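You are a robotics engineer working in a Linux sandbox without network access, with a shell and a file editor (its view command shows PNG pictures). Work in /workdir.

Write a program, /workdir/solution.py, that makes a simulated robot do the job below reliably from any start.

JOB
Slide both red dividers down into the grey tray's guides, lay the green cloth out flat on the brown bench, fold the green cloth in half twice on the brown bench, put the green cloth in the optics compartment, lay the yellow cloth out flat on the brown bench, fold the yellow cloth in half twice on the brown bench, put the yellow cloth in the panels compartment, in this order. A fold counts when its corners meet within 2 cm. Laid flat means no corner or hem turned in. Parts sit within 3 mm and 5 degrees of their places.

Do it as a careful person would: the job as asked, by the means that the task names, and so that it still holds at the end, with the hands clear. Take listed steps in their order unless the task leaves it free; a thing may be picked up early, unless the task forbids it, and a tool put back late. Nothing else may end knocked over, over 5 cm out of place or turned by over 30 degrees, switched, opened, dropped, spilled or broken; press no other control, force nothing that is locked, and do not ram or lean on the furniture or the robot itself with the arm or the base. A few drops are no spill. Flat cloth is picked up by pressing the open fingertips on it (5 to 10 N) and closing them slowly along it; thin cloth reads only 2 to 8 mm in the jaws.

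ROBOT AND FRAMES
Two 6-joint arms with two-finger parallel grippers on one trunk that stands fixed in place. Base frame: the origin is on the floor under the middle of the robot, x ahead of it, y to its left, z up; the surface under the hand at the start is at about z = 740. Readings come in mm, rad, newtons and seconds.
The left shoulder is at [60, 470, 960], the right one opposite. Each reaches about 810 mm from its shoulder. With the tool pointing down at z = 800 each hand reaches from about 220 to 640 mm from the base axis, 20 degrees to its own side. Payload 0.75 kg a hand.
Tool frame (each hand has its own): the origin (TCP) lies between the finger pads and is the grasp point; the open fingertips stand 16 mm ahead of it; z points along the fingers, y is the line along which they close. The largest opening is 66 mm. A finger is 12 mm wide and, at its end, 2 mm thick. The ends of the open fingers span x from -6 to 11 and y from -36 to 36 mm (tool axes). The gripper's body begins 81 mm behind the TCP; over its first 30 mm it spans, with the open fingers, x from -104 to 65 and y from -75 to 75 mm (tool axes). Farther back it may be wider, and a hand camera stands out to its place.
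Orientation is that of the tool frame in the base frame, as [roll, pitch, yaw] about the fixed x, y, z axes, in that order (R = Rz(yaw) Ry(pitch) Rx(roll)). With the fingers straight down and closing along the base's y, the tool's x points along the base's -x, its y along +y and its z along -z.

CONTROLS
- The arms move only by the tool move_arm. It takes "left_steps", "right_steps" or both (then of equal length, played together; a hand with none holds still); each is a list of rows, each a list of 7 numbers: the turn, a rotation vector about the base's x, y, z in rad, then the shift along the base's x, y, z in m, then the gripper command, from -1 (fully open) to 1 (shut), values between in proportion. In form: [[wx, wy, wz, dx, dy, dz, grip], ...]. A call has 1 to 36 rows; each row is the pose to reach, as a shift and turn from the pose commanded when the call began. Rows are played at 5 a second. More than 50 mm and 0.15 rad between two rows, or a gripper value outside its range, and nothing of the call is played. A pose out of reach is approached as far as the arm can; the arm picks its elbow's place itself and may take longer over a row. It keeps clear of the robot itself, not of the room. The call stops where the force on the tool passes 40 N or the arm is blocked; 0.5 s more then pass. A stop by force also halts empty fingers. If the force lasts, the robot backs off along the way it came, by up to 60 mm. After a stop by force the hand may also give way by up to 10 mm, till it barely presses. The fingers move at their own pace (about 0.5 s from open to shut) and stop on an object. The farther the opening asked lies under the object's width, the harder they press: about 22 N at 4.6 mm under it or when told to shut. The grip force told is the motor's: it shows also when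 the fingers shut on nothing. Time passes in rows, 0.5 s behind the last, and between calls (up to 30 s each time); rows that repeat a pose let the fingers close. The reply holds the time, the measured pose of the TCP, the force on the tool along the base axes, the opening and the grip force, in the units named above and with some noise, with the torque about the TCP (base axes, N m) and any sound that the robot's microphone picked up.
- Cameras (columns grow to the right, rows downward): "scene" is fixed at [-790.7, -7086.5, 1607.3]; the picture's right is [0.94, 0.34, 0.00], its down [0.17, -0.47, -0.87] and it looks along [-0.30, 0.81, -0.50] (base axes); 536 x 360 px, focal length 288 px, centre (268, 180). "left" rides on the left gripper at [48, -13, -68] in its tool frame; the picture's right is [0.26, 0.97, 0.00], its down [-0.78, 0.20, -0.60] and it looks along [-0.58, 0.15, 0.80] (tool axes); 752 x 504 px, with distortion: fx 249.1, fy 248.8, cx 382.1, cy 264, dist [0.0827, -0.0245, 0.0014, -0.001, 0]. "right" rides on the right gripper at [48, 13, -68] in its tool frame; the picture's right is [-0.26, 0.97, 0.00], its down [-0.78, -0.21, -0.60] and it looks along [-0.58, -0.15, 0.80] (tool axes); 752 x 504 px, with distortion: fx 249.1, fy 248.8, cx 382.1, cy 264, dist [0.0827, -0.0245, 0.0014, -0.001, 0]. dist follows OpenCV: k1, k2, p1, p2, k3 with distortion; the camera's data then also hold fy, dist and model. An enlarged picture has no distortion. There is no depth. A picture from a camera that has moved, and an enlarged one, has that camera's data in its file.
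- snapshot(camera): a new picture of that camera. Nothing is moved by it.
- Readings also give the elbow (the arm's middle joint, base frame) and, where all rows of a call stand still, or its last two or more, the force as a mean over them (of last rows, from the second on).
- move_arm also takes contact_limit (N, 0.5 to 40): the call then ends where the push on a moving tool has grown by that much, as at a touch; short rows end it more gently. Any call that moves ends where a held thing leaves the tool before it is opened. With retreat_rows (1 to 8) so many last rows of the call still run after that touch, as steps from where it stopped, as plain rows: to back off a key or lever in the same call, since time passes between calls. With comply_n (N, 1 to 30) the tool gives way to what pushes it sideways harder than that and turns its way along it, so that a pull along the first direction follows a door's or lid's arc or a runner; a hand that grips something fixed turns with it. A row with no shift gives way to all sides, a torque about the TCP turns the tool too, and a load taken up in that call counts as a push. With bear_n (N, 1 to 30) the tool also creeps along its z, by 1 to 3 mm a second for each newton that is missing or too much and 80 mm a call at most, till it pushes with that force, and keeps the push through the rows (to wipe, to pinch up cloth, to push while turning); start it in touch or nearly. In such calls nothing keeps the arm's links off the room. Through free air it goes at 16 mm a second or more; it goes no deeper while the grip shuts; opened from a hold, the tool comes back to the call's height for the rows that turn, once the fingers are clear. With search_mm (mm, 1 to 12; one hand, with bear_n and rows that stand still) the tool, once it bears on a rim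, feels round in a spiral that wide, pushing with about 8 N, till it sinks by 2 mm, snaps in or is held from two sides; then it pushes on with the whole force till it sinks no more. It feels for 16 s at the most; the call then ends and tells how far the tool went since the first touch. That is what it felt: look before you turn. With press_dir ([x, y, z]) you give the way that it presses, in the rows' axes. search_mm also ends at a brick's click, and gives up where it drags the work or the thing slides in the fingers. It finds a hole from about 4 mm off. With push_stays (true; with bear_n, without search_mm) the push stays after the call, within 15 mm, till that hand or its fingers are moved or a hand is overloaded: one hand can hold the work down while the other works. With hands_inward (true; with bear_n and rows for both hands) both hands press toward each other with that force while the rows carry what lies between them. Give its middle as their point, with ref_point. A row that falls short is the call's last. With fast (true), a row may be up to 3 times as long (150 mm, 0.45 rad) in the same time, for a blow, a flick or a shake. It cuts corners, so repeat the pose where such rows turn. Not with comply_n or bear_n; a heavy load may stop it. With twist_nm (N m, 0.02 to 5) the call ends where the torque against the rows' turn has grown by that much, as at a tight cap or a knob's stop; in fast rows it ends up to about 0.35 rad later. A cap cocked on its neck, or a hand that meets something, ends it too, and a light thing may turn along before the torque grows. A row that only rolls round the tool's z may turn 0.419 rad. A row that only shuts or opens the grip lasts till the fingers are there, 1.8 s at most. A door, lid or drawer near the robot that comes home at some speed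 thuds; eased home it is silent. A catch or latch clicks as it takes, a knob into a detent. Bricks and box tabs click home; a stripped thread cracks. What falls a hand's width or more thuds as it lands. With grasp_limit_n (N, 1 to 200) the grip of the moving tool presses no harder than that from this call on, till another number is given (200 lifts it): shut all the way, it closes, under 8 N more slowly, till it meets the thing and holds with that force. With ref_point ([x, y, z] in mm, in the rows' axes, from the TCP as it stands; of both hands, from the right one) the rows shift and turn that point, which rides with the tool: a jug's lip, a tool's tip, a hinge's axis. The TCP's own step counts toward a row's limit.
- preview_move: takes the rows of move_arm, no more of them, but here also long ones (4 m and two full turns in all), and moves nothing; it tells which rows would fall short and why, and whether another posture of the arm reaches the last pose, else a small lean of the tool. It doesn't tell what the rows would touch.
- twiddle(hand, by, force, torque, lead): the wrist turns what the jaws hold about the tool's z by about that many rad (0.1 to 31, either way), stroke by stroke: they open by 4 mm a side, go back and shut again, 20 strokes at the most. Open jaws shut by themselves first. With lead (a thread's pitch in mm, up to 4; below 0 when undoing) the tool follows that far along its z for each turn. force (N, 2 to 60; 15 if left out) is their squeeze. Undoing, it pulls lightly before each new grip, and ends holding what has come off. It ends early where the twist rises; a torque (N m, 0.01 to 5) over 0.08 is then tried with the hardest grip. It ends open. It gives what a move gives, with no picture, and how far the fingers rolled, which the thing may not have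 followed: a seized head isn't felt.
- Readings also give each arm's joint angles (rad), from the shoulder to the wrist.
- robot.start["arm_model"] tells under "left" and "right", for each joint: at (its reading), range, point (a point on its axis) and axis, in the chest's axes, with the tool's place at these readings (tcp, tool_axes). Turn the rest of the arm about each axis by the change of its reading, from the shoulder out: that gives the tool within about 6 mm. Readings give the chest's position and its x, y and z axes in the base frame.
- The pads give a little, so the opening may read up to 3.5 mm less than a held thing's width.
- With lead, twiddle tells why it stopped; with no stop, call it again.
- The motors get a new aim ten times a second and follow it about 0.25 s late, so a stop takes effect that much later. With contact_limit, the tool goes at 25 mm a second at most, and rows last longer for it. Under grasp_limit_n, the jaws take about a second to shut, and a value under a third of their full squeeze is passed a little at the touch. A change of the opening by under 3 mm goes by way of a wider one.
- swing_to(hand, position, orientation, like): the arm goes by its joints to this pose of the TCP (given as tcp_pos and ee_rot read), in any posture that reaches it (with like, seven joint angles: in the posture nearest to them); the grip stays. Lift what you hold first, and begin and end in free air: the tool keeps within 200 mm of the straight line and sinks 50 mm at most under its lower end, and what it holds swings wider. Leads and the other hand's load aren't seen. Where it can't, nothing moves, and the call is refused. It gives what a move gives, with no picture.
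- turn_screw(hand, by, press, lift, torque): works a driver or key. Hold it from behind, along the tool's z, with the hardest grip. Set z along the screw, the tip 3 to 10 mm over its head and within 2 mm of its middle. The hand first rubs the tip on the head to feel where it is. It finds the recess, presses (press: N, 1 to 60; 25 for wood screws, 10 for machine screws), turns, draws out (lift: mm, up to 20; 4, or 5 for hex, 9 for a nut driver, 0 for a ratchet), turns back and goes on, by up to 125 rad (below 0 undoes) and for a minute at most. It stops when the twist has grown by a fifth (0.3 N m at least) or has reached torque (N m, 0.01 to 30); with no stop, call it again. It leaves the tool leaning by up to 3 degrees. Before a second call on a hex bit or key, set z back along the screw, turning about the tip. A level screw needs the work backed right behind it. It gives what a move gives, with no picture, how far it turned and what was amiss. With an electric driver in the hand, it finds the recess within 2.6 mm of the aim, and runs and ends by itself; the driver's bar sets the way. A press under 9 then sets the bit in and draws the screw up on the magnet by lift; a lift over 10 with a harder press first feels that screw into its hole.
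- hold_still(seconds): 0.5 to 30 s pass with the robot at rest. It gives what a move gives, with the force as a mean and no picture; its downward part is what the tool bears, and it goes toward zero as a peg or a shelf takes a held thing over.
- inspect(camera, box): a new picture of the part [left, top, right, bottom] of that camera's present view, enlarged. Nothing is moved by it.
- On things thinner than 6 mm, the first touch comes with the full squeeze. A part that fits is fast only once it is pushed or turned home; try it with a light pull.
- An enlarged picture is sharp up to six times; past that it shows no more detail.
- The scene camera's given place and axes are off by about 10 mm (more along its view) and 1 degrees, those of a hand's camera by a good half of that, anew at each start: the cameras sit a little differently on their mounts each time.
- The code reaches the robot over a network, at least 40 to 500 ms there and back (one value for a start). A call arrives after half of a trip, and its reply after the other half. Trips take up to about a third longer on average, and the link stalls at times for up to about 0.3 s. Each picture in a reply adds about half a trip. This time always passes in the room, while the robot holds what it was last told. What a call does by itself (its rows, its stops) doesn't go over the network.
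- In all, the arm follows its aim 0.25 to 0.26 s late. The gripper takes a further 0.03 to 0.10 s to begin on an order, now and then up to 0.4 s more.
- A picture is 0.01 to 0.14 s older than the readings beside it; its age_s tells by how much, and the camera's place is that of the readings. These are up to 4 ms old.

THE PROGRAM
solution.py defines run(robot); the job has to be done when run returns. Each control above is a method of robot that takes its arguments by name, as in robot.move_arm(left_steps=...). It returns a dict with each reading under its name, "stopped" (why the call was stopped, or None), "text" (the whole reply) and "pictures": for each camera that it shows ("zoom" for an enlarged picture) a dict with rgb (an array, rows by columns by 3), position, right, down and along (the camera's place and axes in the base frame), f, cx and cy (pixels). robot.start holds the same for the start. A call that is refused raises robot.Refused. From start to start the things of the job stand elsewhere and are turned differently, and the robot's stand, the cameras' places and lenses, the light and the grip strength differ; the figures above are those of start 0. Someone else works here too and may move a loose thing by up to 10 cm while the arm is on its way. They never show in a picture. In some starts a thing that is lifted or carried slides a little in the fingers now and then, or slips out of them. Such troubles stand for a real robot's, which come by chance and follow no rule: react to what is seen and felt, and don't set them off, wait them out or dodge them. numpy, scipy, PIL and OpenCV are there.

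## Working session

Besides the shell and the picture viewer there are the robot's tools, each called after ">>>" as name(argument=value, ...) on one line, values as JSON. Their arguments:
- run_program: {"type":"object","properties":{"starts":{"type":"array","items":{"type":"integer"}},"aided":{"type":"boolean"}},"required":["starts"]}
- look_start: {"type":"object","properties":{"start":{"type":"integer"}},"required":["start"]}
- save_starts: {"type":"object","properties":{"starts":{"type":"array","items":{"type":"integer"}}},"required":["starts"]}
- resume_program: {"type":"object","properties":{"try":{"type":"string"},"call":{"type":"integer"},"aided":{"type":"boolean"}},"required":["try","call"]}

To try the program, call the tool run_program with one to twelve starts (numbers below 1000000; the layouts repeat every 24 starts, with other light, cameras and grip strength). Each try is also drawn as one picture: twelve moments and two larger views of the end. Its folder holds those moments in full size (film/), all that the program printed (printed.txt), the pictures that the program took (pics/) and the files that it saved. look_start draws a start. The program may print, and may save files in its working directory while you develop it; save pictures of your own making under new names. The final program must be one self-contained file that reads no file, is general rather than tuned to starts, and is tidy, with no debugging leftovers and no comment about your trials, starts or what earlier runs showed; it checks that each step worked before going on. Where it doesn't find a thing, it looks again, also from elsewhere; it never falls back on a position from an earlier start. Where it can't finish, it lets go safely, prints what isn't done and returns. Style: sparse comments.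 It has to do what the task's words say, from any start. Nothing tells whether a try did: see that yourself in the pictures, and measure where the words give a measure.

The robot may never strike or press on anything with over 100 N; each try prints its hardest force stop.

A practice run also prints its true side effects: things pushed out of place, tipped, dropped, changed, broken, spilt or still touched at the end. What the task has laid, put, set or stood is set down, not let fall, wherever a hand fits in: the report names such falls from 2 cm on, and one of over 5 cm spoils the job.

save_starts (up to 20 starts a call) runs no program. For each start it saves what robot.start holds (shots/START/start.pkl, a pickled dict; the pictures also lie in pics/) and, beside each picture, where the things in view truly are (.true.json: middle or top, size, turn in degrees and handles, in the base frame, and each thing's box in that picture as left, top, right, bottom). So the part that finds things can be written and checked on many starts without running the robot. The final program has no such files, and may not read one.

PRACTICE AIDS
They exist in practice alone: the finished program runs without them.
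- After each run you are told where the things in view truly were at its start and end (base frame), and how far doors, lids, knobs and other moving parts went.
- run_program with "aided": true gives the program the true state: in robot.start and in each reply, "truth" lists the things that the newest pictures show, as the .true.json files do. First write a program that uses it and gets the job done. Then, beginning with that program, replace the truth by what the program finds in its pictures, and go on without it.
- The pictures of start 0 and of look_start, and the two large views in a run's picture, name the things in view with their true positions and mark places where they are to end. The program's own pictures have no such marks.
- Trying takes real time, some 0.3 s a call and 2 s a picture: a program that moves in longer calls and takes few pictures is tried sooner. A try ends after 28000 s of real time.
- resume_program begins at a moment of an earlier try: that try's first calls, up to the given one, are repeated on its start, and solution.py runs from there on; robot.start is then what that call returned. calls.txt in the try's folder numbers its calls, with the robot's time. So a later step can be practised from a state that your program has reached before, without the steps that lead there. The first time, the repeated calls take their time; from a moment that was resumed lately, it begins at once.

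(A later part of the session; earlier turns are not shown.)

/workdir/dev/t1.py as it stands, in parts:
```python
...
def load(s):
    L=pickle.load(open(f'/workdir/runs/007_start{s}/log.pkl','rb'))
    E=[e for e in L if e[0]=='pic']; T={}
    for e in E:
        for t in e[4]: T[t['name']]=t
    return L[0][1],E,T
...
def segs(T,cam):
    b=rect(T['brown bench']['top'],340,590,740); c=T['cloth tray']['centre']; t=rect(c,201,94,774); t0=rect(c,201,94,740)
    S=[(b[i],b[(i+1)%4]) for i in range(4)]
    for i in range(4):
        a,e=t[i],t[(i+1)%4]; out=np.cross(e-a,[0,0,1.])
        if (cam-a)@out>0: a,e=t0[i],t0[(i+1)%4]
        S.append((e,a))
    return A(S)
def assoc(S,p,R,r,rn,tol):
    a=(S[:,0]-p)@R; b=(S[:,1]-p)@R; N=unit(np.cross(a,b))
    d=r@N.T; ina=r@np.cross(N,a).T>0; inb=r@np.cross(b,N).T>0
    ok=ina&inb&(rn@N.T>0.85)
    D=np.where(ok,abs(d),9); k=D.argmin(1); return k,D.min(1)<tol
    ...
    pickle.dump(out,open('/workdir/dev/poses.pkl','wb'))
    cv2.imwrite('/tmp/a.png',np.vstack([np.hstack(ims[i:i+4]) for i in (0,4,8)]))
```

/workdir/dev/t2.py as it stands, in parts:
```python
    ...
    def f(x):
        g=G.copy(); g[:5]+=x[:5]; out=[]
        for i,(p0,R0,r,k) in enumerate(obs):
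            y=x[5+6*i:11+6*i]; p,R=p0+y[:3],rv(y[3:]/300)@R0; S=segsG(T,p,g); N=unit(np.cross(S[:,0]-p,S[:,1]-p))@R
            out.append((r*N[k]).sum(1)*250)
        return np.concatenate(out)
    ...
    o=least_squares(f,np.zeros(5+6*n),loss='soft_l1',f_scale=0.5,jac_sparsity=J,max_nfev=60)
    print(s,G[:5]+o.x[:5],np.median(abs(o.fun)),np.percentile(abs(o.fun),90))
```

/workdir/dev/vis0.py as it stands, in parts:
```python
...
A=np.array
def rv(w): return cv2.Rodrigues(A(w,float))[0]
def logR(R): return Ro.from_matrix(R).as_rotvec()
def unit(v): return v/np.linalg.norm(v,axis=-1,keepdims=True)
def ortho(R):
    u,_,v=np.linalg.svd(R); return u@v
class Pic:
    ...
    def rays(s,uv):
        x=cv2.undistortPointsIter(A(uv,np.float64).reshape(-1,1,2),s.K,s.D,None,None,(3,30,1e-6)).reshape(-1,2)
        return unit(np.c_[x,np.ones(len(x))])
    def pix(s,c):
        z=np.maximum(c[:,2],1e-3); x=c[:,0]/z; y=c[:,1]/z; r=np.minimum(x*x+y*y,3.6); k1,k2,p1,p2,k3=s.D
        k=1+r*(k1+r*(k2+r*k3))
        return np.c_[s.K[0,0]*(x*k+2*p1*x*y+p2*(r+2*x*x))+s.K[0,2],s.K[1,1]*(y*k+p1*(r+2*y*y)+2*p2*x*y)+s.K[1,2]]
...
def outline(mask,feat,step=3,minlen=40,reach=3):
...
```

```bash
cd /workdir/dev; sed -i 's/g\[:5\]+=x\[:5\]/g[4:]+=x[:5]/; s/G\[:5\]+o.x/G[4:]+o.x/' t2.py; python3 t2.py; sed -i 's/,340,590,740/,350,600,740/' t1.py; python3 t1.py
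```

```text
0 [774.31 350.07 349.31 600.09 601.84] 0.07617297566310521 0.23332863479785804
13 [774.43 350.19 349.04 600.23 603.09] 0.0681621865223081 0.23567419958805275
3 [774.17 349.93 348.66 600.01 599.69] 0.07485187345288198 0.24802402532428247
0 right [-1.21  4.48  3.51] [-0.78 -2.35 -3.93] [0.24 0.25 0.18] 434 0.11
0 right [2.93 6.2  0.15] [-2.46 -1.87 -4.37] [0.26 0.38 0.21] 349 0.14
0 right [ 1.12  3.62 -0.34] [-1.53 -1.87 -3.6 ] [0.23 0.25 0.29] 347 0.11
0 right [-4.73  0.65  5.41] [ 0.33 -1.44 -2.9 ] [0.39 0.23 0.53] 427 0.61
0 right [1.27 2.68 2.01] [-3.01 -2.99 -4.05] [0.42 0.19 0.14] 346 0.12
0 right [2.34 6.4  1.51] [-1.44 -2.88 -2.93] [0.17 0.17 0.14] 370 0.13
0 right [-0.99  4.22  3.15] [-0.82 -2.28 -4.03] [0.23 0.25 0.18] 434 0.12
0 right [-1.18  4.16  3.65] [-0.71 -2.28 -3.96] [0.24 0.29 0.24] 401 0.11
0 right [-1.21  4.35  3.36] [-0.8  -2.27 -3.97] [0.23 0.27 0.2 ] 421 0.12
13 right [-2.46  2.01  6.8 ] [2.41 0.32 0.72] [0.23 0.23 0.13] 479 0.1
13 right [-8.25  1.75  7.06] [ 3.59 -0.49  1.25] [0.23 0.28 0.21] 409 0.15
13 right [-5.38  3.96  8.76] [2.86 0.36 0.23] [0.26 0.27 0.32] 337 0.23
13 right [-0.52 -9.3  -0.26] [2.77 0.1  1.43] [0.34 0.28 0.41] 412 0.34
13 right [-1.27  0.39 11.71] [ 3.35 -0.61  1.31] [0.22 0.2  0.08] 591 0.13
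13 right [-0.3   5.22  6.  ] [3.34 0.55 0.93] [0.45 0.17 0.12] 416 0.14
13 right [-2.05  1.81  6.77] [2.44 0.36 0.77] [0.22 0.21 0.14] 482 0.1
13 right [-2.43  1.7   6.89] [2.41 0.34 0.73] [0.23 0.22 0.14] 482 0.09
13 right [-2.18  1.71  6.68] [2.42 0.38 0.75] [0.23 0.22 0.14] 479 0.09
```

```bash
cd /workdir/dev; cat > t3.py <<'EOF'
from vis0 import *
D=pickle.load(open('poses.pkl','rb'))
J=[0,1,3,4,5,6]
def fk(M,q):
    R=np.eye(3); t=np.zeros(3); ax=[]; pt=[]
    for j,a in zip(J,q):
        w=A(M['axis'][j]); c=A(M['point'][j]); ax.append(R@w); pt.append(R@c+t+[0,0,960])
        Q=rv(w*(a-M['at'][j])); t=t+R@(c-Q@c); R=R@Q
    return R@A(M['tcp'])+t+[0,0,960],R@ortho(A(M['tool_axes']).T),A(ax),A(pt)
def prep(s,h):
    M=D[s,'model'][h]; O=[]
    for e in D[s,h]:
        q=A(e['rd'][h+'_joint angles'])[J]; p,R,ax,pt=fk(M,q)
        pr=A(e['rd'][h+'_tcp_pos']); Rr=Ro.from_euler('xyz',e['rd'][h+'_ee_rot']).as_matrix()
        cm=[(pt[2]+pt[1])/2,(pt[2]+pt[4])/2,(pt[4]+p)/2-R[:,0]*10]; ms=[1.0,0.9,0.9]; first=[0,0,1,1,2,2]
        tau=A([sum(np.cross(cm[b]-pt[j],[0,0,-9.81e-3*ms[b]])@ax[j] for b in range(first[j],3)) for j in range(6)])
        O.append(dict(e,q=q,fp=p,fR=R,ax=ax,pt=pt,pr=pr,Rr=Rr,tau=tau))
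    return O
def pred(o,x,kind):
    dq=x[:6].copy(); i=12
    if 'g' in kind: dq[1:5]+=x[i:i+4]*o['tau'][1:5]*[1,1,3,3]/3; i+=4
    if 'b' in kind: dq[3:5]+=x[i:i+2]*np.tanh(o['tau'][3:5]/0.05); i+=2
    if 's' in kind: dq+=x[i:i+6]*(o['q']-[0.5,0.4,1.3,0,1.2,0]); i+=6
    p=o['p0']+o['R0']@x[6:9]*300; R=o['R0']@rv(x[9:12])
    for j in range(5,-1,-1):
        Q=rv(o['ax'][j]*dq[j]); p=o['pt'][j]+Q@(p-o['pt'][j]); R=Q@R
    if 'B' in kind:
        Q=rv([x[i+3],x[i+4],0]); p=o['pt'][0]+Q@(p-o['pt'][0])+x[i:i+3]*300; R=Q@R; i+=5
    return p,R
def size(kind): return 12+4*('g' in kind)+2*('b' in kind)+6*('s' in kind)+5*('B' in kind)
def fitm(O,kind):
    def f(x):
        out=[]
        for o in O:
            p,R=pred(o,x,kind); out.append((o['r'][::4]*(unit(np.cross(o['S'][::4,0]-p,o['S'][::4,1]-p))@R)).sum(1)*250)
        return np.r_[np.concatenate(out),x/0.03]
    return least_squares(f,np.zeros(size(kind)),loss='soft_l1',f_scale=0.5)
if __name__=='__main__':
  O=prep(0,'right'); print('fk-read',np.std([o['fp']-o['pr'] for o in O],0),np.degrees(np.std([logR(o['fR']@o['Rr'].T) for o in O],0)))
  for kind in ('','g','gb','gs','gB','gbsB'):
    print('==',kind)
    for s in (0,1,2,3,5,13,23):
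        O=prep(s,'right'); r=fitm(O,kind)
        e=A([np.r_[pred(o,r.x,kind)[0]-o['p'],np.degrees(logR(pred(o,r.x,kind)[1]@o['R'].T))] for o in O if o['rms']<0.25 and o['sd'][:3].max()<1])
        print(s,np.median(abs(r.fun)).round(2),np.sqrt((e**2).mean(0)),*([np.degrees(r.x[:6]),r.x[6:9]*300,np.degrees(r.x[9:12]),np.degrees(r.x[12:])] if kind in('g','gbsB') else []))
EOF
time python3 t3.py
```

```text
fk-read [0.24 0.2  0.37] [0.06 0.07 0.06]
== 
0 0.5 [2.51 1.01 1.   0.16 0.23 0.11]
1 0.38 [1.62 3.14 0.53 0.15 0.15 0.05]
2 0.87 [4.98 2.01 3.58 0.46 0.58 0.29]
3 0.22 [0.57 1.09 0.92 0.13 0.09 0.04]
5 0.35 [1.6  0.76 0.85 0.1  0.18 0.07]
13 0.21 [3.54 2.76 3.34 0.21 0.11 0.07]
23 0.81 [5.68 1.99 1.43 0.22 0.5  0.09]
== g
0 0.46 [2.24 1.45 0.89 0.2  0.21 0.12] [ 1.69 -1.08  0.94 -3.42 -1.56 -0.16] [8.04 5.75 1.27] [-0.18 -3.54  5.36] [ 0.18 -0.12  0.18  0.34]
1 0.27 [0.94 3.29 0.47 0.14 0.12 0.06] [ 0.47 -0.84  0.75 -1.01 -1.76 11.07] [-7.72  4.72  1.56] [-1.03  4.21 -5.18] [ 0.12  0.19  0.09 -0.32]
2 0.72 [4.88 2.4  3.33 0.54 0.6  0.3 ] [ 1.44 -2.43  2.49 -1.76 -4.01 -0.58] [ 1.84  1.18 -2.89] [0.84 0.17 0.21] [ 0.29 -0.23  0.17  0.51]
3 0.18 [0.84 0.88 0.93 0.09 0.1  0.04] [ 0.52  0.41  0.1  -1.41 -0.04 -3.11] [-2.38  0.67 -4.52] [-0.79  0.87 -0.76] [-0.09 -0.22 -0.27 -0.13]
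5 0.2 [1.05 0.76 0.53 0.1  0.13 0.04] [-0.92 -1.36  1.15  2.71 -1.34 -7.22] [-3.04  3.23  2.44] [-0.22  0.08  0.08] [ 0.21 -0.11 -0.01 -0.11]
13 0.17 [3.58 2.76 3.43 0.22 0.1  0.07] [-1.44 -0.45  0.82  3.93 -0.47 -4.03] [-1.39 -4.97 -7.48] [-0.29 -0.32  0.49] [ 0.05 -0.24 -0.29 -0.13]
23 0.72 [4.02 2.79 1.42 0.29 0.35 0.2 ] [ 1.47 -1.91  1.38 -2.86 -2.81 -4.32] [ 7.61 -0.97  3.47] [ 0.18 -0.86  0.59] [ 0.31 -0.07  0.54  0.32]
== gb
0 0.46 [2.19 1.42 0.87 0.2  0.21 0.12]
1 0.28 [1.   3.23 0.47 0.15 0.12 0.06]
2 0.72 [4.72 2.49 3.34 0.54 0.59 0.31]
3 0.18 [0.8  0.79 0.9  0.08 0.1  0.04]
5 0.2 [1.06 0.74 0.53 0.1  0.13 0.04]
13 0.17 [3.55 2.74 3.42 0.22 0.1  0.06]
23 0.75 [3.75 2.64 1.46 0.23 0.35 0.18]
== gs
0 0.39 [1.76 1.15 1.03 0.17 0.2  0.18]
1 0.25 [1.08 2.84 0.35 0.16 0.13 0.17]
2 0.59 [4.69 2.25 3.23 0.54 0.61 0.31]
3 0.17 [0.83 0.82 0.91 0.09 0.11 0.04]
5 0.19 [1.22 0.62 0.5  0.1  0.12 0.1 ]
13 0.18 [3.58 2.65 3.43 0.23 0.09 0.08]
23 0.6 [3.53 2.27 1.58 0.25 0.38 0.32]
== gB
0 0.13 [0.71 0.71 0.72 0.06 0.06 0.04]
1 0.16 [0.37 2.96 0.35 0.17 0.03 0.05]
2 0.14 [2.31 1.72 2.87 0.41 0.49 0.03]
3 0.15 [0.67 0.64 0.84 0.07 0.08 0.04]
5 0.13 [0.58 0.27 0.49 0.04 0.07 0.04]
13 0.12 [3.5  2.69 3.36 0.19 0.07 0.06]
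23 0.15 [0.94 1.08 1.55 0.06 0.1  0.04]
== gbsB
0 0.13 [0.82 0.65 0.67 0.06 0.07 0.05] [ 1.19 -1.34  0.11 -3.62 -1.12  3.81] [ 2.92  5.05 -1.74] [-0.25 -0.87  1.97] [ 0.22 -0.47  0.54 -0.03 -0.04  0.07  0.09 -0.37  0.02  0.34  0.09 -0.02 -1.17  0.49 -0.43 -0.34  0.92]
1 0.18 [0.74 2.72 0.38 0.18 0.07 0.09] [ 0.46 -0.31  0.14 -1.01 -1.14 -0.33] [ 0.64  5.77 -2.04] [-1.11 -2.62  3.78] [ 0.   -0.25  0.99 -0.41 -0.14 -0.    0.45  0.13  0.14  0.66  0.17 -0.01 -0.61  0.21 -1.12 -0.04  0.29]
2 0.15 [2.33 1.68 2.85 0.41 0.49 0.04] [ 0.47 -0.49 -0.01 -2.   -3.46 -1.21] [-0.53 -0.67 -5.69] [0.73 0.22 0.23] [-0.1  -0.04 -0.02 -0.21 -0.02  0.13  0.16  0.36  0.09  0.04  0.   -0.03 -2.36  0.61 -0.27 -0.26  0.59]
3 0.15 [0.71 0.63 0.83 0.08 0.07 0.05] [ 0.48 -0.64  0.23 -1.37  0.02 -1.52] [-4.09  1.44 -5.18] [-0.77  1.89 -2.05] [ 0.14  0.01  0.18 -0.44 -0.03  0.03  0.24 -0.15  0.1   0.27 -0.08 -0.02  0.38  0.32 -0.35 -0.17 -0.01]
5 0.13 [0.59 0.25 0.46 0.05 0.07 0.04] [-0.89  0.25  0.1   2.73 -1.16 -6.44] [-3.76  3.09  1.77] [-0.29  0.53 -0.57] [ 0.08 -0.1   0.06 -0.28 -0.02  0.03  0.2  -0.08  0.04  0.11  0.01  0.   -0.71 -0.2   0.02  0.16 -0.48]
13 0.12 [3.46 2.6  3.34 0.19 0.07 0.07] [-1.29 -0.09  0.39  3.89 -0.38 -1.65] [-3.42 -4.66 -8.32] [-0.35  1.02 -1.32] [-0.02 -0.08 -0.01 -0.41 -0.01  0.05  0.19  0.11  0.03  0.28 -0.   -0.01  0.08 -0.28 -0.15  0.14  0.03]
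23 0.17 [1.15 0.99 1.47 0.07 0.1  0.07] [ 0.74 -1.08 -0.19 -3.14 -2.35 -3.92] [ 4.68 -0.69 -0.76] [ 0.07 -0.3  -0.13] [ 0.29 -0.32  0.56 -0.77 -0.06  0.15  0.37 -0.49  0.07  0.43 -0.11 -0.03 -1.91  0.92 -0.83 -0.15  0.45]
real	0m32.997s
user	1m4.875s
sys	0m0.095s
```

```bash
cd /workdir/dev; cat > t4.py <<'EOF'
from t1 import *
from scipy.sparse import lil_matrix
# finger lines for the +y finger at zero opening: pairs of points
F0=A([[[6,2,16],[22,22,-30]],[[6,0,16],[-3,0,16]],[[-3,0,16],[-22,0,-40]]],float)
def mount(h):
    sg=1 if h=='left' else -1
    return A([47.5,-12.6*sg,-67.1]),ortho(A([[0.256*sg,0.967,0],[-0.776,0.205*sg,-0.597],[-0.577,0.153*sg,0.802]]).T)
def fsegs(F,w):
    a=F+[0,w/2,0]; b=a*[1,-1,1]
    return np.concatenate([a[:1],a[1:,::-1],b[:1,::-1],b[1:]])
def edges(P,val):
    m=cv2.morphologyEx((val<75).astype(np.uint8),cv2.MORPH_OPEN,np.ones((3,3)))
    p,n=outline(m,-val,step=1); ok=(p[:,1]>150)&(p[:,0]>150)&(p[:,0]<620)&(p[:,1]<430); p=p[ok]; n=n[ok]
    r=P.rays(p); tt=unit(P.rays(p+np.c_[-n[:,1],n[:,0]])-r); rn=unit(np.cross(r,tt)); rn*=np.sign(((P.rays(p+n)-r)*rn).sum(1))[:,None]
    return p,r,rn
cams=[]
for s in (0,1,2,3,5,13,23):
    st,E,T=load(s)
    for hi,h in enumerate(('right','left')):
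        Ps=[Pic(e[2]) for e in E[10+hi::2]]
        val=np.percentile([P.val for P in Ps],70,axis=0).astype(np.float32)
        obs=[(E[10+hi][3][h+'_width'],*edges(Ps[0],val),Ps[0],val)]
        for e in E[2+hi:6:2]:
            P=Pic(e[2]); obs.append((e[3][h+'_width'],*edges(P,P.val),P,P.val))
        cams.append(dict(s=s,h=h,obs=obs,x=np.zeros(6)))
def pose(c,x):
    p,R=mount(c['h']); return p+x[:3],R@rv(x[3:]/100)
def shape(y):
    F=F0.copy(); F[0,:,:2]+=y[:4].reshape(2,2); F[2,:,0]+=y[4:6]; F[2,1,1]+=y[6]; F[1,0,0]=F[0,0,0]; F[1,1,0]=F[2,0,0]; F[1,0,2]+=y[7];F[1,1,2]-=y[7]; return F
y=np.zeros(8)
for it,tol in enumerate((0.2,0.12,0.08,0.05,0.03,0.015,0.008,0.006)):
    F=shape(y)
    for c in cams:
        p,R=pose(c,c['x']); c['m']=[]
        for w,px,r,rn,P,val in c['obs']:
            k,ok=assoc(fsegs(F,w),p,R,r,rn,tol); sel=np.where(ok&((k%3==1)|(np.arange(len(k))%5==0)))[0]; c['m'].append((w,r[sel],k[sel],px[sel]))
    def f(x):
        F=shape(x[:8]); out=[]
        for i,c in enumerate(cams):
            z=x[8+6*i:14+6*i]; p,R=pose(c,z)
            for w,r,k,_ in c['m']:
                S=fsegs(F,w); out.append((r*(unit(np.cross(S[:,0]-p,S[:,1]-p))@R)[k]).sum(1)*250)
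            out.append(z/[4,4,4,1,1,1]*max(1,tol*40))
        return np.concatenate(out)
    ns=[sum(len(m[1]) for m in c['m'])+6 for c in cams]; Jm=lil_matrix((sum(ns),8+6*len(cams))); Jm[:,:8]=1; a=0
    for i,n in enumerate(ns): Jm[a:a+n,8+6*i:14+6*i]=1; a+=n
    o=least_squares(f,np.r_[y,np.concatenate([c['x'] for c in cams])],jac_sparsity=Jm,loss='soft_l1',f_scale=max(0.5,tol*40),max_nfev=40)
    y=o.x[:8]
    for i,c in enumerate(cams): c['x']=o.x[8+6*i:14+6*i]
    print(tol,len(o.fun),np.median(abs(o.fun)).round(2),shape(y).ravel())
for c in cams: print(c['s'],c['h'],c['x'][:3],np.degrees(c['x'][3:]/100),[ (m[0],np.bincount(m[2],minlength=6).min()) for m in c['m']])
ims=[]
for c in cams[8:12]:
    p,R=pose(c,c['x'])
    for w,px,r,rn,P,val in c['obs']:
        im=cv2.resize(cv2.cvtColor(np.clip(val*1.5,0,255).astype(np.uint8),cv2.COLOR_GRAY2BGR),None,fx=2,fy=2)
        for S in fsegs(shape(y),w):
            q=P.pix((np.linspace(*S,12)-p)@R); cv2.polylines(im,[((q*2+0.5)*8).astype(np.int32)],False,(0,0,255),1,cv2.LINE_AA,3)
        ims.append(im[340:640,480:1080])
cv2.imwrite('/tmp/a.png',np.vstack([np.hstack(ims[i:i+3]) for i in (0,3,6,9)]))
EOF
time python3 t4.py
```

```text
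0.2 700 3.22 [  30.64   55.93   16.    604.15  126.75  -30.     30.64    0.    530.24   -1.35    0.   -498.24   -1.35    0.     16.    -12.58   13.99  -40.  ]
0.12 5413 0.68 [  35.59   55.93   16.    604.15  126.75  -30.     35.59    0.    574.51   32.87    0.   -542.51   32.87    0.     16.    -10.28   21.45  -40.  ]
0.08 9855 1.25 [  39.16   58.18   16.    604.34  127.17  -30.     39.16    0.    576.68   35.09    0.   -544.68   35.09    0.     16.     -2.8    19.59  -40.  ]
0.05 10089 1.19 [  45.44   55.23   16.    603.74  130.29  -30.     45.44    0.    578.03   32.3     0.   -546.03   32.3     0.     16.     -9.15   26.76  -40.  ]
0.03 9787 0.98 [  45.34   57.15   16.    603.93  129.25  -30.     45.34    0.    578.44   31.54    0.   -546.44   31.54    0.     16.     -7.19   24.47  -40.  ]
0.015 8670 0.6 [  45.58   57.64   16.    603.97  129.03  -30.     45.58    0.    578.52   30.99    0.   -546.52   30.99    0.     16.     -5.09   22.71  -40.  ]
0.008 7122 0.3 [  45.33   57.47   16.    603.99  128.93  -30.     45.33    0.    578.55   31.04    0.   -546.55   31.04    0.     16.     -4.37   22.07  -40.  ]
0.006 6478 0.2 [  45.38   57.69   16.    603.99  128.92  -30.     45.38    0.    578.56   30.99    0.   -546.56   30.99    0.     16.     -4.21   21.94  -40.  ]
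0 right [74.31 -3.74 -0.08] [16.11  5.89 18.23] [(65.9, np.int64(0)), (45.9, np.int64(0)), (22.9, np.int64(0))]
0 left [ -1.5   -3.76 -17.68] [24.81 -1.83 -8.8 ] [(65.9, np.int64(0)), (45.9, np.int64(0)), (22.9, np.int64(0))]
1 right [ -0.42   2.31 -51.72] [21.33  4.21  0.26] [(65.5, np.int64(0)), (46.0, np.int64(0)), (23.0, np.int64(0))]
1 left [  0.65  -2.99 -33.8 ] [25.21 -3.61 -2.2 ] [(65.8, np.int64(0)), (46.0, np.int64(0)), (23.0, np.int64(0))]
2 right [ -2.32 -18.67  -7.56] [24.25  5.74 -5.59] [(66.0, np.int64(0)), (46.1, np.int64(0)), (23.0, np.int64(0))]
2 left [ -1.61  -2.85 -44.51] [24.96 -3.66 -3.53] [(66.0, np.int64(0)), (46.1, np.int64(0)), (23.0, np.int64(0))]
3 right [-1.33  5.41  8.06] [17.02 -8.06  0.19] [(65.9, np.int64(0)), (46.1, np.int64(0)), (23.0, np.int64(0))]
3 left [-2.41 -4.27 13.61] [20.55  5.98 -1.06] [(65.9, np.int64(0)), (46.1, np.int64(0)), (23.0, np.int64(0))]
5 right [ -0.48   2.34 -75.22] [22.28  4.12 -0.22] [(65.6, np.int64(0)), (46.0, np.int64(0)), (23.0, np.int64(0))]
5 left [ -0.98  -2.42 -47.98] [22.34 -5.61 -0.55] [(66.0, np.int64(0)), (46.0, np.int64(0)), (23.0, np.int64(0))]
13 right [ -0.97   3.95 -23.26] [23.94 -0.09  9.01] [(65.9, np.int64(0)), (45.9, np.int64(0)), (23.0, np.int64(0))]
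13 left [ -3.84  -2.33 -40.41] [22.19 -2.02 -6.6 ] [(65.6, np.int64(0)), (45.9, np.int64(0)), (23.0, np.int64(0))]
23 right [ 383.1    -7.42 -114.79] [24.36 -4.56  3.5 ] [(66.0, np.int64(0)), (46.1, np.int64(0)), (23.0, np.int64(0))]
23 left [  0.59  -2.45 -58.66] [23.43 -1.41 -0.63] [(66.0, np.int64(0)), (46.1, np.int64(0)), (23.0, np.int64(0))]/workdir/dev/t4.py:58: RuntimeWarning: invalid value encountered in cast
  q=P.pix((np.linspace(*S,12)-p)@R); cv2.polylines(im,[((q*2+0.5)*8).astype(np.int32)],False,(0,0,255),1,cv2.LINE_AA,3)

real	0m22.510s
user	0m23.311s
sys	0m0.907s
```

View /tmp/a.png

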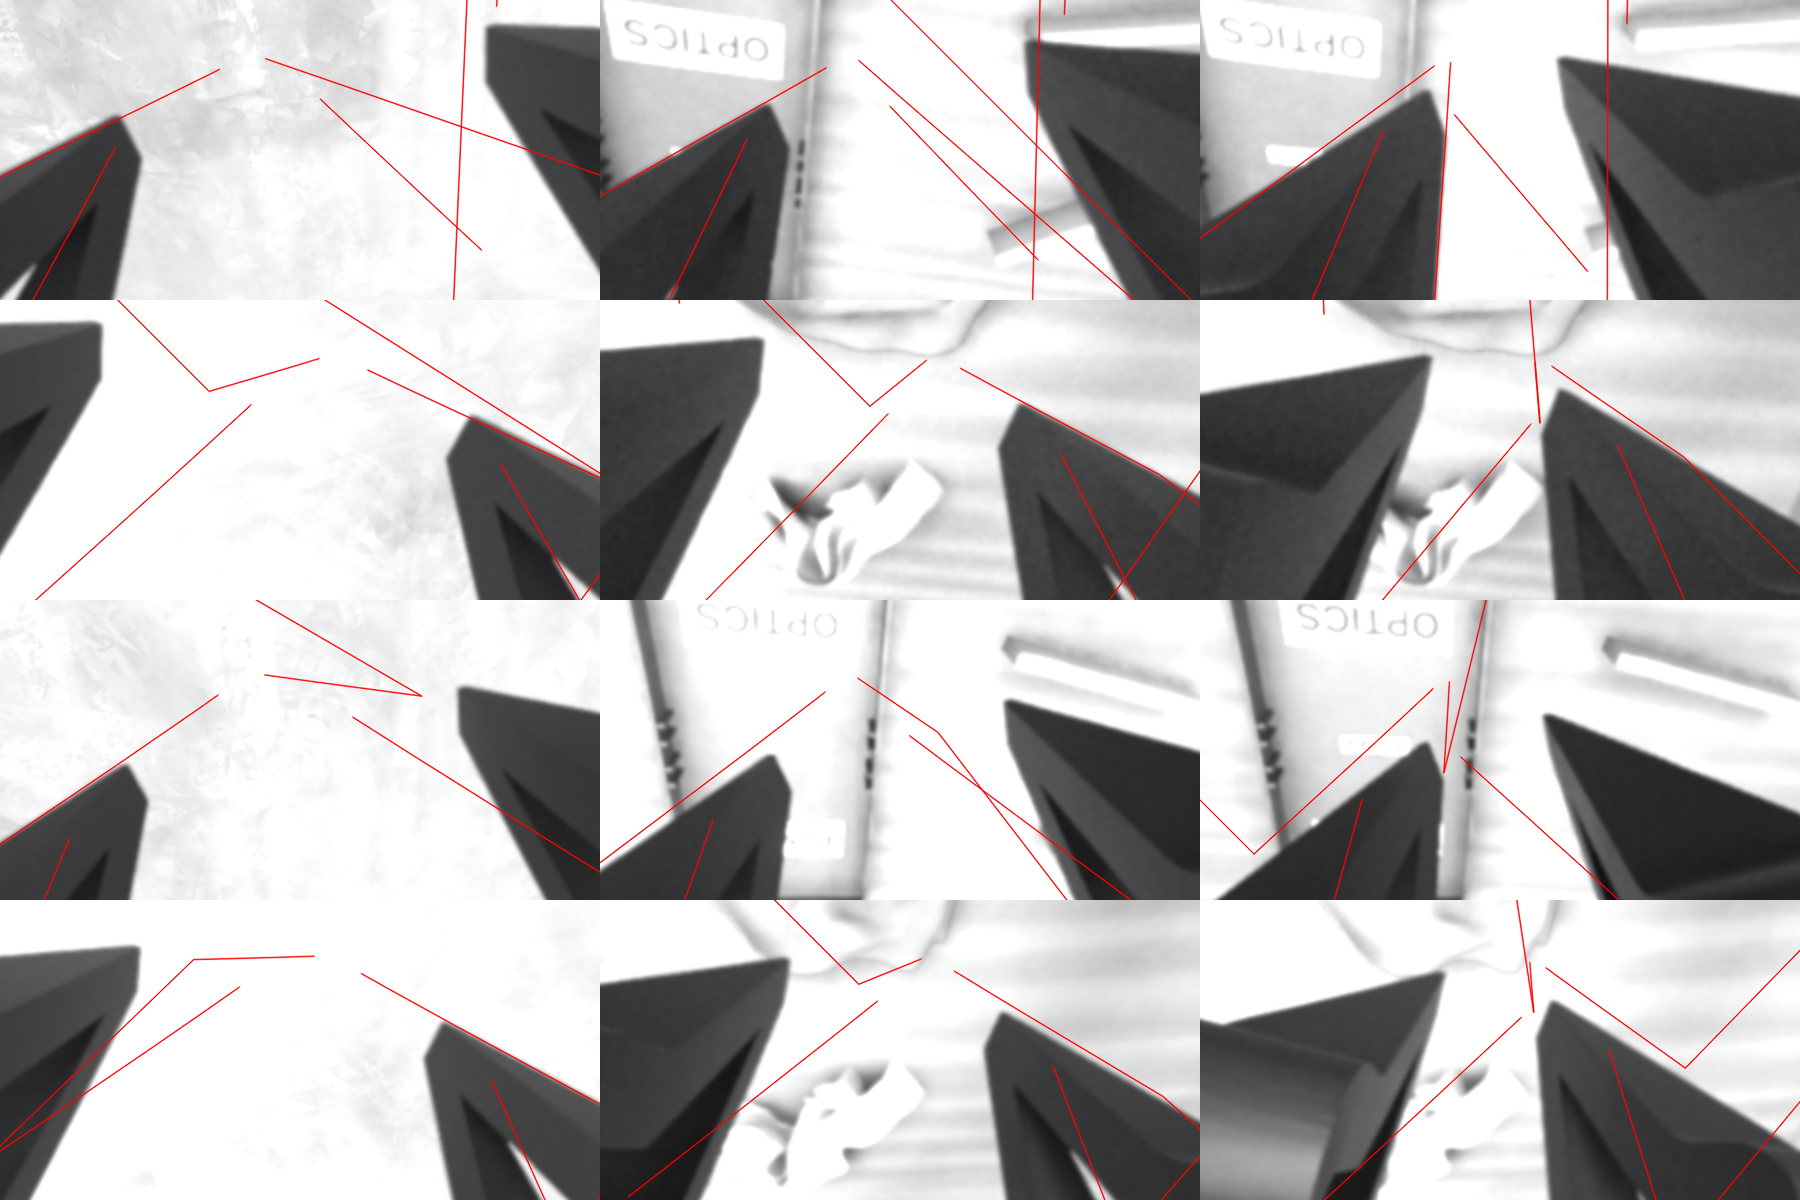

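```bash
cd /workdir/dev; python3 - <<'EOF'
s=open('t4.py').read()
s=s.replace("return np.concatenate([a[:1],a[1:,::-1],b[:1,::-1],b[1:]])","return np.concatenate([a[:1,::-1],a[1:],b[:1],b[1:,::-1]])")
s=s.replace("        return np.concatenate(out)\n","        return np.r_[np.concatenate(out),x[:8]/3]\n").replace("lil_matrix((sum(ns),","lil_matrix((sum(ns)+8,")
s=s.replace("y=np.zeros(8)\n","y=np.zeros(8)\np,R=mount('left'); S=fsegs(F0,66); N=unit(np.cross(S[:,0]-p,S[:,1]-p)); print([(A([0,sg*37,0])-p)@N[i] for i,sg in enumerate([1,1,1,-1,-1,-1])])\n")
s=s.replace("np.bincount(m[2],minlength=6).min()","int(np.bincount(m[2],minlength=6).min())")
open('t4.py','w').write(s)
EOF
time python3 t4.py
```

```text
[np.float64(-11.269284490936313), np.float64(-11.203822017437751), np.float64(-7.577880062674205), np.float64(-11.338546073052127), np.float64(-7.699199079507916), np.float64(-5.965461221151448)]
0.2 6899 0.34 [  8.21   1.62  16.    17.48  22.06 -30.     8.21   0.    17.23  -1.66   0.    14.77  -1.66   0.    16.   -22.83   5.99 -40.  ]
0.12 7190 0.16 [  8.11   1.88  16.    17.28  22.23 -30.     8.11   0.    15.92  -1.71   0.    16.08  -1.71   0.    16.   -22.71   5.94 -40.  ]
0.08 7109 0.12 [  8.12   1.86  16.    17.19  22.36 -30.     8.12   0.    15.96  -1.71   0.    16.04  -1.71   0.    16.   -22.44   5.83 -40.  ]
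0.05 7081 0.11 [  8.11   1.92  16.    17.22  22.33 -30.     8.11   0.    15.92  -1.71   0.    16.08  -1.71   0.    16.   -22.39   5.8  -40.  ]
0.03 7049 0.1 [  8.11   1.94  16.    17.23  22.29 -30.     8.11   0.    15.96  -1.73   0.    16.04  -1.73   0.    16.   -22.32   5.77 -40.  ]
0.015 7015 0.09 [  8.09   1.94  16.    17.24  22.23 -30.     8.09   0.    15.97  -1.75   0.    16.03  -1.75   0.    16.   -22.22   5.71 -40.  ]
0.008 6996 0.09 [  8.09   1.93  16.    17.23  22.23 -30.     8.09   0.    15.97  -1.76   0.    16.03  -1.76   0.    16.   -22.22   5.71 -40.  ]
0.006 6979 0.09 [  8.08   1.93  16.    17.22  22.23 -30.     8.08   0.    15.97  -1.77   0.    16.03  -1.77   0.    16.   -22.22   5.7  -40.  ]
0 right [-3.79 -0.05 -2.58] [-0.14  0.39  0.21] [(65.9, 19), (45.9, 14), (22.9, 20)]
0 left [ 4.24 -2.14  3.67] [0.6  0.01 0.23] [(65.9, 18), (45.9, 19), (22.9, 19)]
1 right [-4.23 -3.98  0.49] [-0.95 -0.    0.19] [(65.5, 19), (46.0, 19), (23.0, 12)]
1 left [-3.4   3.7  11.83] [ 0.24  0.14 -0.51] [(65.8, 21), (46.0, 22), (23.0, 21)]
2 right [ 3.56  0.22 -3.23] [0.81 0.32 0.08] [(66.0, 18), (46.1, 16), (23.0, 18)]
2 left [ 3.   -0.92 -3.61] [-0.12  0.04  0.97] [(66.0, 18), (46.1, 18), (23.0, 19)]
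3 right [ 1.54 -1.14 -3.04] [-0.62  0.17  0.16] [(65.9, 18), (46.1, 17), (23.0, 8)]
3 left [-1.83  0.12  7.99] [-0.06 -0.   -0.  ] [(65.9, 20), (46.1, 21), (23.0, 21)]
5 right [-3.39 -4.49  0.27] [-0.2   0.24 -0.4 ] [(65.6, 20), (46.0, 20), (23.0, 20)]
5 left [-4.66  1.37  0.52] [-0.15 -0.16  0.22] [(66.0, 19), (46.0, 19), (23.0, 21)]
13 right [ 8.13 -0.06 -2.05] [-0.17  0.16 -0.14] [(65.9, 17), (45.9, 16), (23.0, 17)]
13 left [  3.57  -2.   -14.74] [0.3  0.05 0.13] [(65.6, 16), (45.9, 16), (23.0, 15)]
23 right [-1.25  3.9   2.86] [ 0.22 -0.09 -0.37] [(66.0, 19), (46.1, 20), (23.0, 18)]
23 left [ 0.69  6.92 -3.02] [ 0.2   0.19 -0.22] [(66.0, 18), (46.1, 13), (23.0, 0)]
real	0m16.558s
user	0m15.708s
sys	0m0.806s
```

View /tmp/a.png

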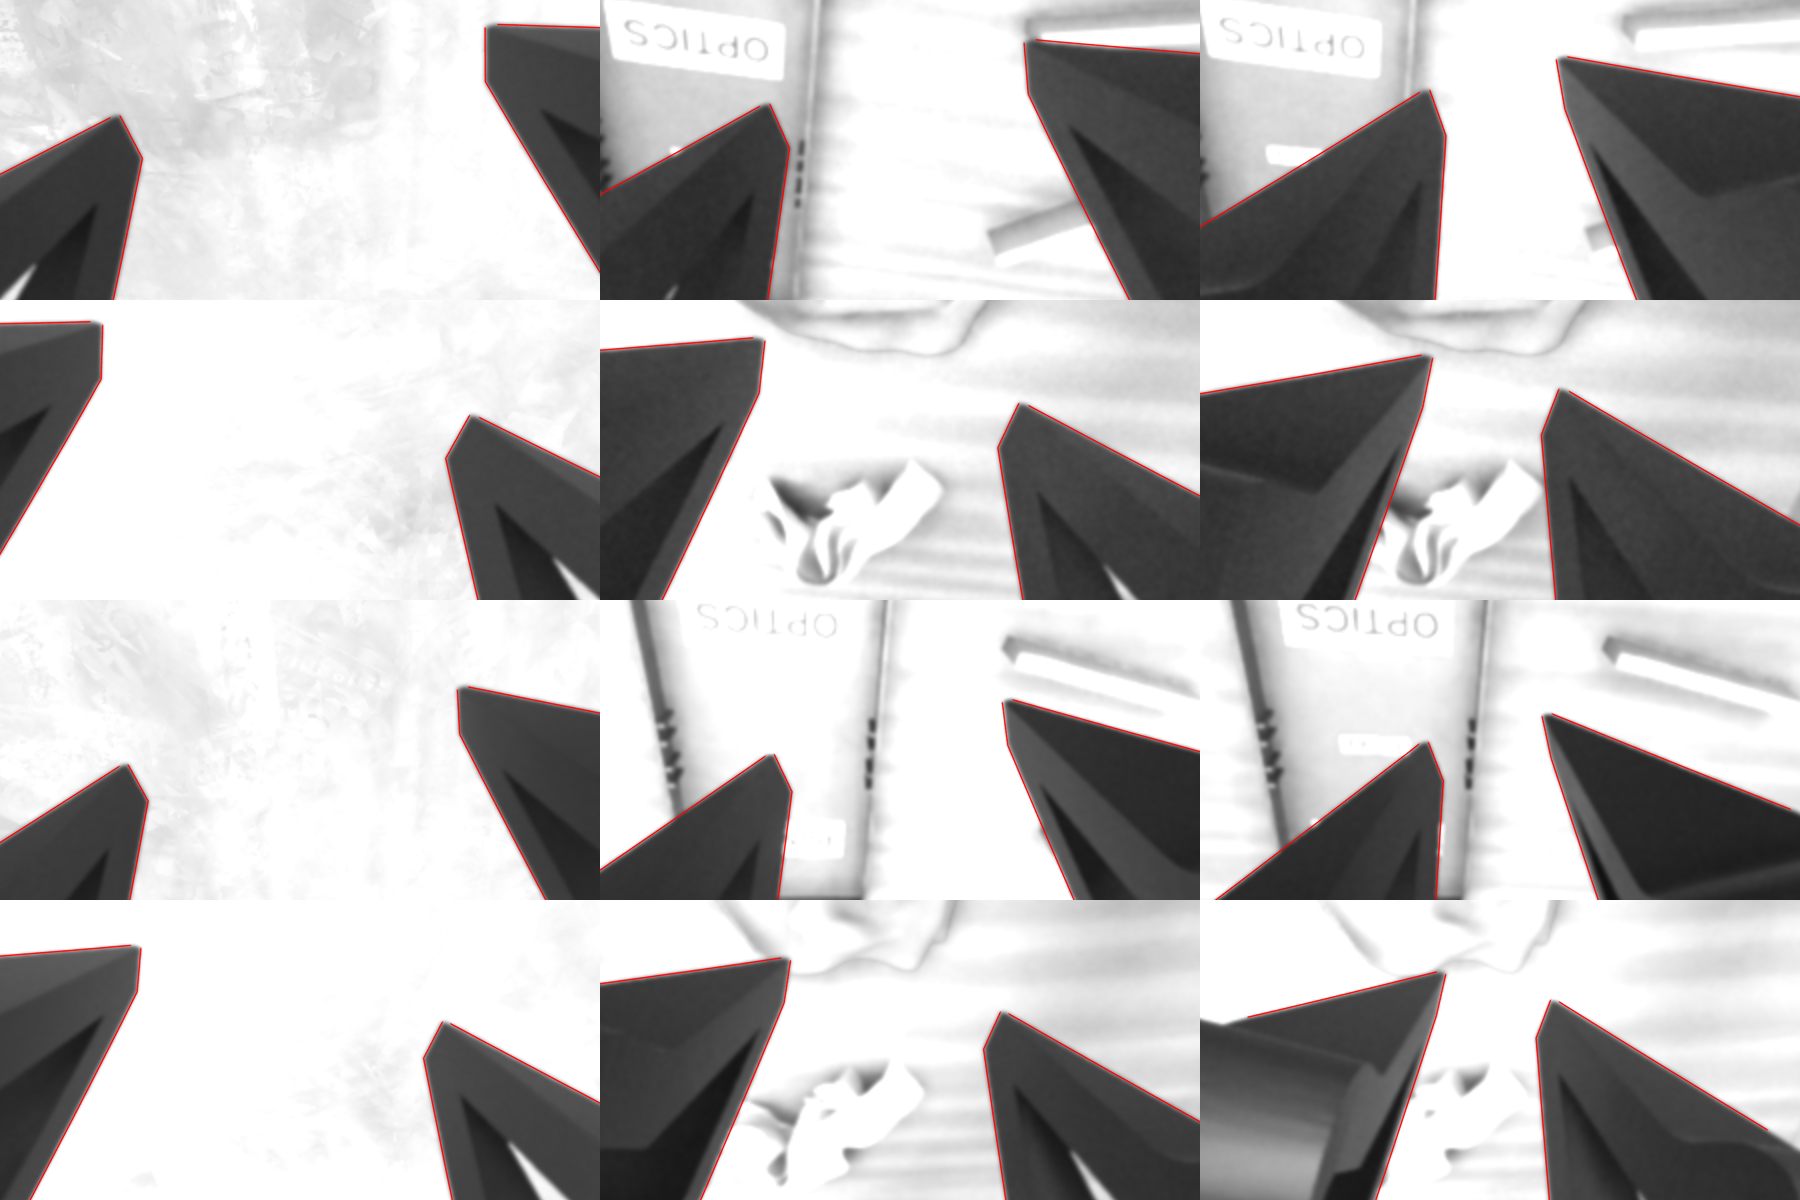

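```bash
cd /workdir && cat > src/p4_cell.py <<'EOF'
TRAVEL_HEIGHT = 110.0


class Cell(Motion):
    """The robot at its bench: looking, and getting about safely."""

    def __init__(self, robot):
        super().__init__(robot)
        self.scene = None

    def snap(self, arm, around=None):
        """A picture of the arm's camera; given points, only the part that holds them, enlarged."""
        box = None
        if around is not None:
            blank = View(self.robot.start["pictures"][arm.name], arm)
            blank.told = arm.read_p + arm.read_R @ arm.told_mount[0], arm.read_R @ arm.told_mount[1]
            blank.place()
            pixels, size = blank.project(around), np.array(blank.rgb.shape[1::-1])
            zoom = np.clip((size / np.ptp(pixels, axis=0)).min(), 1, 5)
            corner = np.clip((pixels.min(0) + pixels.max(0) - size / zoom) / 2, 0, size - size / zoom)
            box = [int(c) for c in np.r_[corner, corner + size / zoom]] if zoom > 1.3 else None
        reply = self.robot.inspect(camera=arm.name, box=box) if box else self.robot.snapshot(camera=arm.name)
        view = View(reply["pictures"]["zoom" if box else arm.name], arm)
        trace_view(view, reply, "zoom" if box else "snap")  #dbg
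        return view

    def survey(self):
        """Looks round from several postures and fits the scene and the arms' errors."""
        views = []
        for shift in (0.0, 0.3):
            for x, y, z, yaw, lean in SURVEY_POSES:
                paths = {}
                for arm in self.arms:
                    tip = vec(x, y * arm.side, z)
                    bearing = arm.bearing(tip)
                    paths[arm] = [(tip, tool_rotation(bearing + arm.side * (yaw - shift), lean * direction(bearing)))]
                self.move(paths, rest=1)
                views += [self.snap(arm) for arm in self.arms]
            try:
                self.scene = Scene(self.arms, views)
            except Failure as failure:
                print(failure)
                continue
            if self.scene.misfit < 0.0015 and self.scene.support > 0.6:
                for view in views:
                    view.place()
                return views
        raise Failure("the bench and the tray couldn't be measured")

    def rest_pose(self, arm):
        tip = vec(330, 330 * arm.side, BENCH_Z + 240)
        return tip, tool_rotation(arm.bearing(tip))

    def route(self, arm, tip, R, *opening, height=TRAVEL_HEIGHT):
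        """Waypoints that rise to a safe height, cross, and come down to the pose."""
        here, now = arm.pose
        path, level = [], BENCH_Z + height
        if norm(tip[:2] - here[:2]) > 40 or norm(rotvec(R @ now.T)) > 0.5:
            if here[2] < level - 10:
                path.append((raised(here, height), now))
            if tip[2] < level - 10:
                path.append((raised(tip, height), R, *opening))
        return path + [(tip, R, *opening)]

    def go(self, goals, height=TRAVEL_HEIGHT, **options):
        routes = {arm: self.route(arm, *goal, height=height) for arm, goal in goals.items()}
        if not self.move(routes, **options):
            trace("go stopped")  #dbg
            self.move({arm: [(arm.tip + 30 * UP, arm.pose[1])] for arm in goals})
            if not self.move({arm: self.route(arm, *goal, height=height + 30) for arm, goal in goals.items()}, **options):
                raise Failure("an arm is blocked on its way")

    def viewpoint(self, arm, target, height=400.0, back=150.0, swing=0.0):
        """A pose with the camera this high and about this far back, the target clear of the fingers."""
        sight = unit(vec(-0.4, 0.11 * arm.side, 0.9))
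        for extra in range(0, 500, 20):
            way = direction(arm.bearing(target) + swing)
            eye = raised(target[:2] - way * (back + extra), height)
            pitch = np.arctan2(back + extra, eye[2] - target[2]) - np.arctan2(-sight[0], sight[2])
            R = tool_rotation(heading(way), pitch * way) @ rot(vec(np.arcsin(sight[1]), 0, 0))
            tip = eye + R @ (TIP - arm.mount[0])
            if arm.ease(tip, R) > 0.3:
                return tip, R
            if norm(eye[:2] - arm.shoulder[:2]) < 330:
                break
        return self.rest_pose(arm)
EOF
cat > src/p5_dividers.py <<'EOF'
GRIP_INSET = 48.0
GRIP_DEPTH = 22.0


def red_edges(view):
    image, masks = view.colours()[0], view.masks()
    points, normals = edge_points(masks["red"], image[..., 0] - 1.25 * image[..., 1], 2)
    outside = points + 4 * normals
    keep = ~sample(view.fingers(3) | masks["green"] | masks["yellow"], outside)
    return view.edges(points[keep], normals[keep])


def fit_box(box, sights, spread, tolerances=(0.06, 0.03, 0.015, 0.008, 0.004)):
    """Fits a box to (edges, p, R) sights; spread is that of its shifts and turns in its own axes."""
    def placed(x):
        return box.moved(box.R @ x[:3], box.R @ x[3:])

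    x, matches = np.zeros(6), []
    for tolerance in tolerances:
        now, matches = placed(x), []
        for edges, p, R in sights:
            outline = now.outline(p)
            matches.append((*edges.match(now.corners()[outline], p, R, tolerance), outline, p, R))

        def residuals(y):
            corners = placed(y).corners()
            return np.concatenate([edge_misses(rays, which, corners[outline], p, R)
                                   for rays, which, outline, p, R in matches])

        x = robust_fit(residuals, x, spread, tolerance / 4, steps=2,
                       weight=np.concatenate([evened(match[1], 6) for match in matches]))
    return placed(x), sum(len(match[0]) for match in matches)


def red_share(box, views):
    """The share of the box that shows red, of what no finger hides."""
    inner = np.array([[x, y, z] for x in np.linspace(-0.93, 0.93, 15) for y in (-0.4, 0.4) for z in (-0.7, 0, 0.7)])
    red = seen = 0
    for view in views:
        pixels = view.project(box.centre + (inner * box.half) @ box.R.T)
        masks = view.masks()
        clear = view.shows(pixels) & ~sample(view.fingers(3) | masks["green"] | masks["yellow"], pixels)
        red, seen = red + sample(masks["red"], pixels)[clear].sum(), seen + clear.sum()
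    return red / max(seen, 20)


def stands(box):
    return abs(box.R[2, 2]) > 0.94


def find_dividers(views, bench):
    """The dividers that the views show, standing or lying, as boxes."""
    plan = Plan(bench.centre, np.ptp(bench.corners(), axis=0)[:2] / 2, 3)
    heights = (8, 22, 38)
    red, seen = np.zeros((2, len(heights)) + plan.xy.shape[:2])
    for view in views:
        masks = view.masks()
        clear = ~(view.fingers(3) | masks["green"] | masks["yellow"])
        for i, height in enumerate(heights):
            laid = plan.lookup(view, height)
            red[i] += laid(masks["red"])
            seen[i] += laid(clear)
    filled = (red >= 0.7 * seen) & (red >= 1)
    sights = [(red_edges(view), view.p, view.R) for view in views]
    guesses = []
    for footprint, posture, height in ((filled.all(0), np.eye(3), DIVIDER_HALF[2]),
                                       (filled[0] & ~filled[2], rot(vec(np.pi / 2, 0, 0)), DIVIDER_HALF[1])):
        for blob in blobs(footprint, 60)[:4]:
            xy = plan.xy[blob]
            for _ in range(2):
                if len(xy) >= 60:
                    centre, yaw, ends = longest_strip(xy, 2 * height if height > 10 else 0)
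                    guesses += [Box(raised(centre + direction(yaw) * along, height), rot_z(yaw) @ posture, DIVIDER_HALF)
                                for along in {ends[0] + DIVIDER_HALF[0], ends[1] - DIVIDER_HALF[0]}]
                    xy = xy[guesses[-1].clearance(xy) > 8]
    fits = [fit_box(guess, sights, [15, 6, 4, 0.1, 0.05, 0.1], (0.04, 0.02, 0.01, 0.006)) for guess in guesses]
    found = []
    for box, support in sorted(fits, key=lambda fit: -fit[1]):
        if support > 25 and all(other.clearance(box.centre) > 3 for other in found) and red_share(box, views) > 0.72:
            found.append(box)
    trace("dividers", [(b.centre, round(np.degrees(heading(b.R[:, 0])), 1), round(b.R[2, 2], 2)) for b in found], [f[1] for f in fits])  #dbg
    return found[:2]


def longest_strip(xy, standing):
    """The middle, heading and ends of the divider-wide strip that holds most of the points."""
    width, best = 2 * DIVIDER_HALF[1 if standing else 2], (0,)
    for yaw in np.arange(0, np.pi, 0.03):
        side = np.sort(xy @ across(direction(yaw)))
        counts = np.searchsorted(side, side + width) - np.arange(len(side))
        if counts.max() > best[0]:
            best = counts.max(), yaw, side[counts.argmax()] + width / 2
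    _, yaw, side = best
    inside = xy[np.abs(xy @ across(direction(yaw)) - side) <= width / 2 + 0.1]
    along = (inside - inside.mean(0)) @ direction(yaw)
    return inside.mean(0), yaw, (along.min(), along.max())
EOF
cat > dev/x1.py <<'EOF'
def run(robot):
    c=Cell(robot); views=c.survey()
    for n in ('divider','brown bench','cloth tray'):
        trace([(t.get('centre',t.get('top')),t['yaw']) for t in robot.start['truth'] if t['name']==n])
    t=_tm.time(); ds=find_dividers([views[i] for i in (0,1,8,9,14,15,16,17)],c.scene.bench); trace('time',_tm.time()-t)
    for a in c.arms: trace(a.name,np.degrees(a.errors[:10]),a.errors[10:13],np.degrees(a.errors[13:15]))
    T=c.scene.tray; r=c.right
    c.go({c.left:c.rest_pose(c.left)})
    for yaw,off in ((1.57,[0,40,0]),(-1.57,[0,-40,0]),(0.,[-30,-60,0])):
        goal=(raised(T.centre+off,70),tool_rotation(yaw))
        c.go({r:goal}); trace('miss',r.tip-goal[0]); c.snap(r)
    b=c.scene.bench
    for arm,pts in ((c.right,[(T.centre[0]-120,T.centre[1]-150),(T.centre[0]+180,T.centre[1]-150)]),(c.left,[(470,b.centre[1]+520)])):
        for xy in pts:
            p=raised(xy,12); R=arm.reaching(p,arm.bearing(p))
            if R is None: continue
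            c.go({arm:(p,R,0)}); e1=arm.tip-p
            c.settle({arm:(p,R)},within=0.5); e2=arm.tip-p
            c.move({arm:[(p-[0,0,25],R)]},contact_limit=4,step=5); trace('touch',arm.name,xy,e1,e2,arm.tip-p+[0,0,12],arm.force)
        c.go({arm:c.rest_pose(arm)})
EOF
python3 dev/build.py dev/x1.py
```

```text
built 905 lines
```

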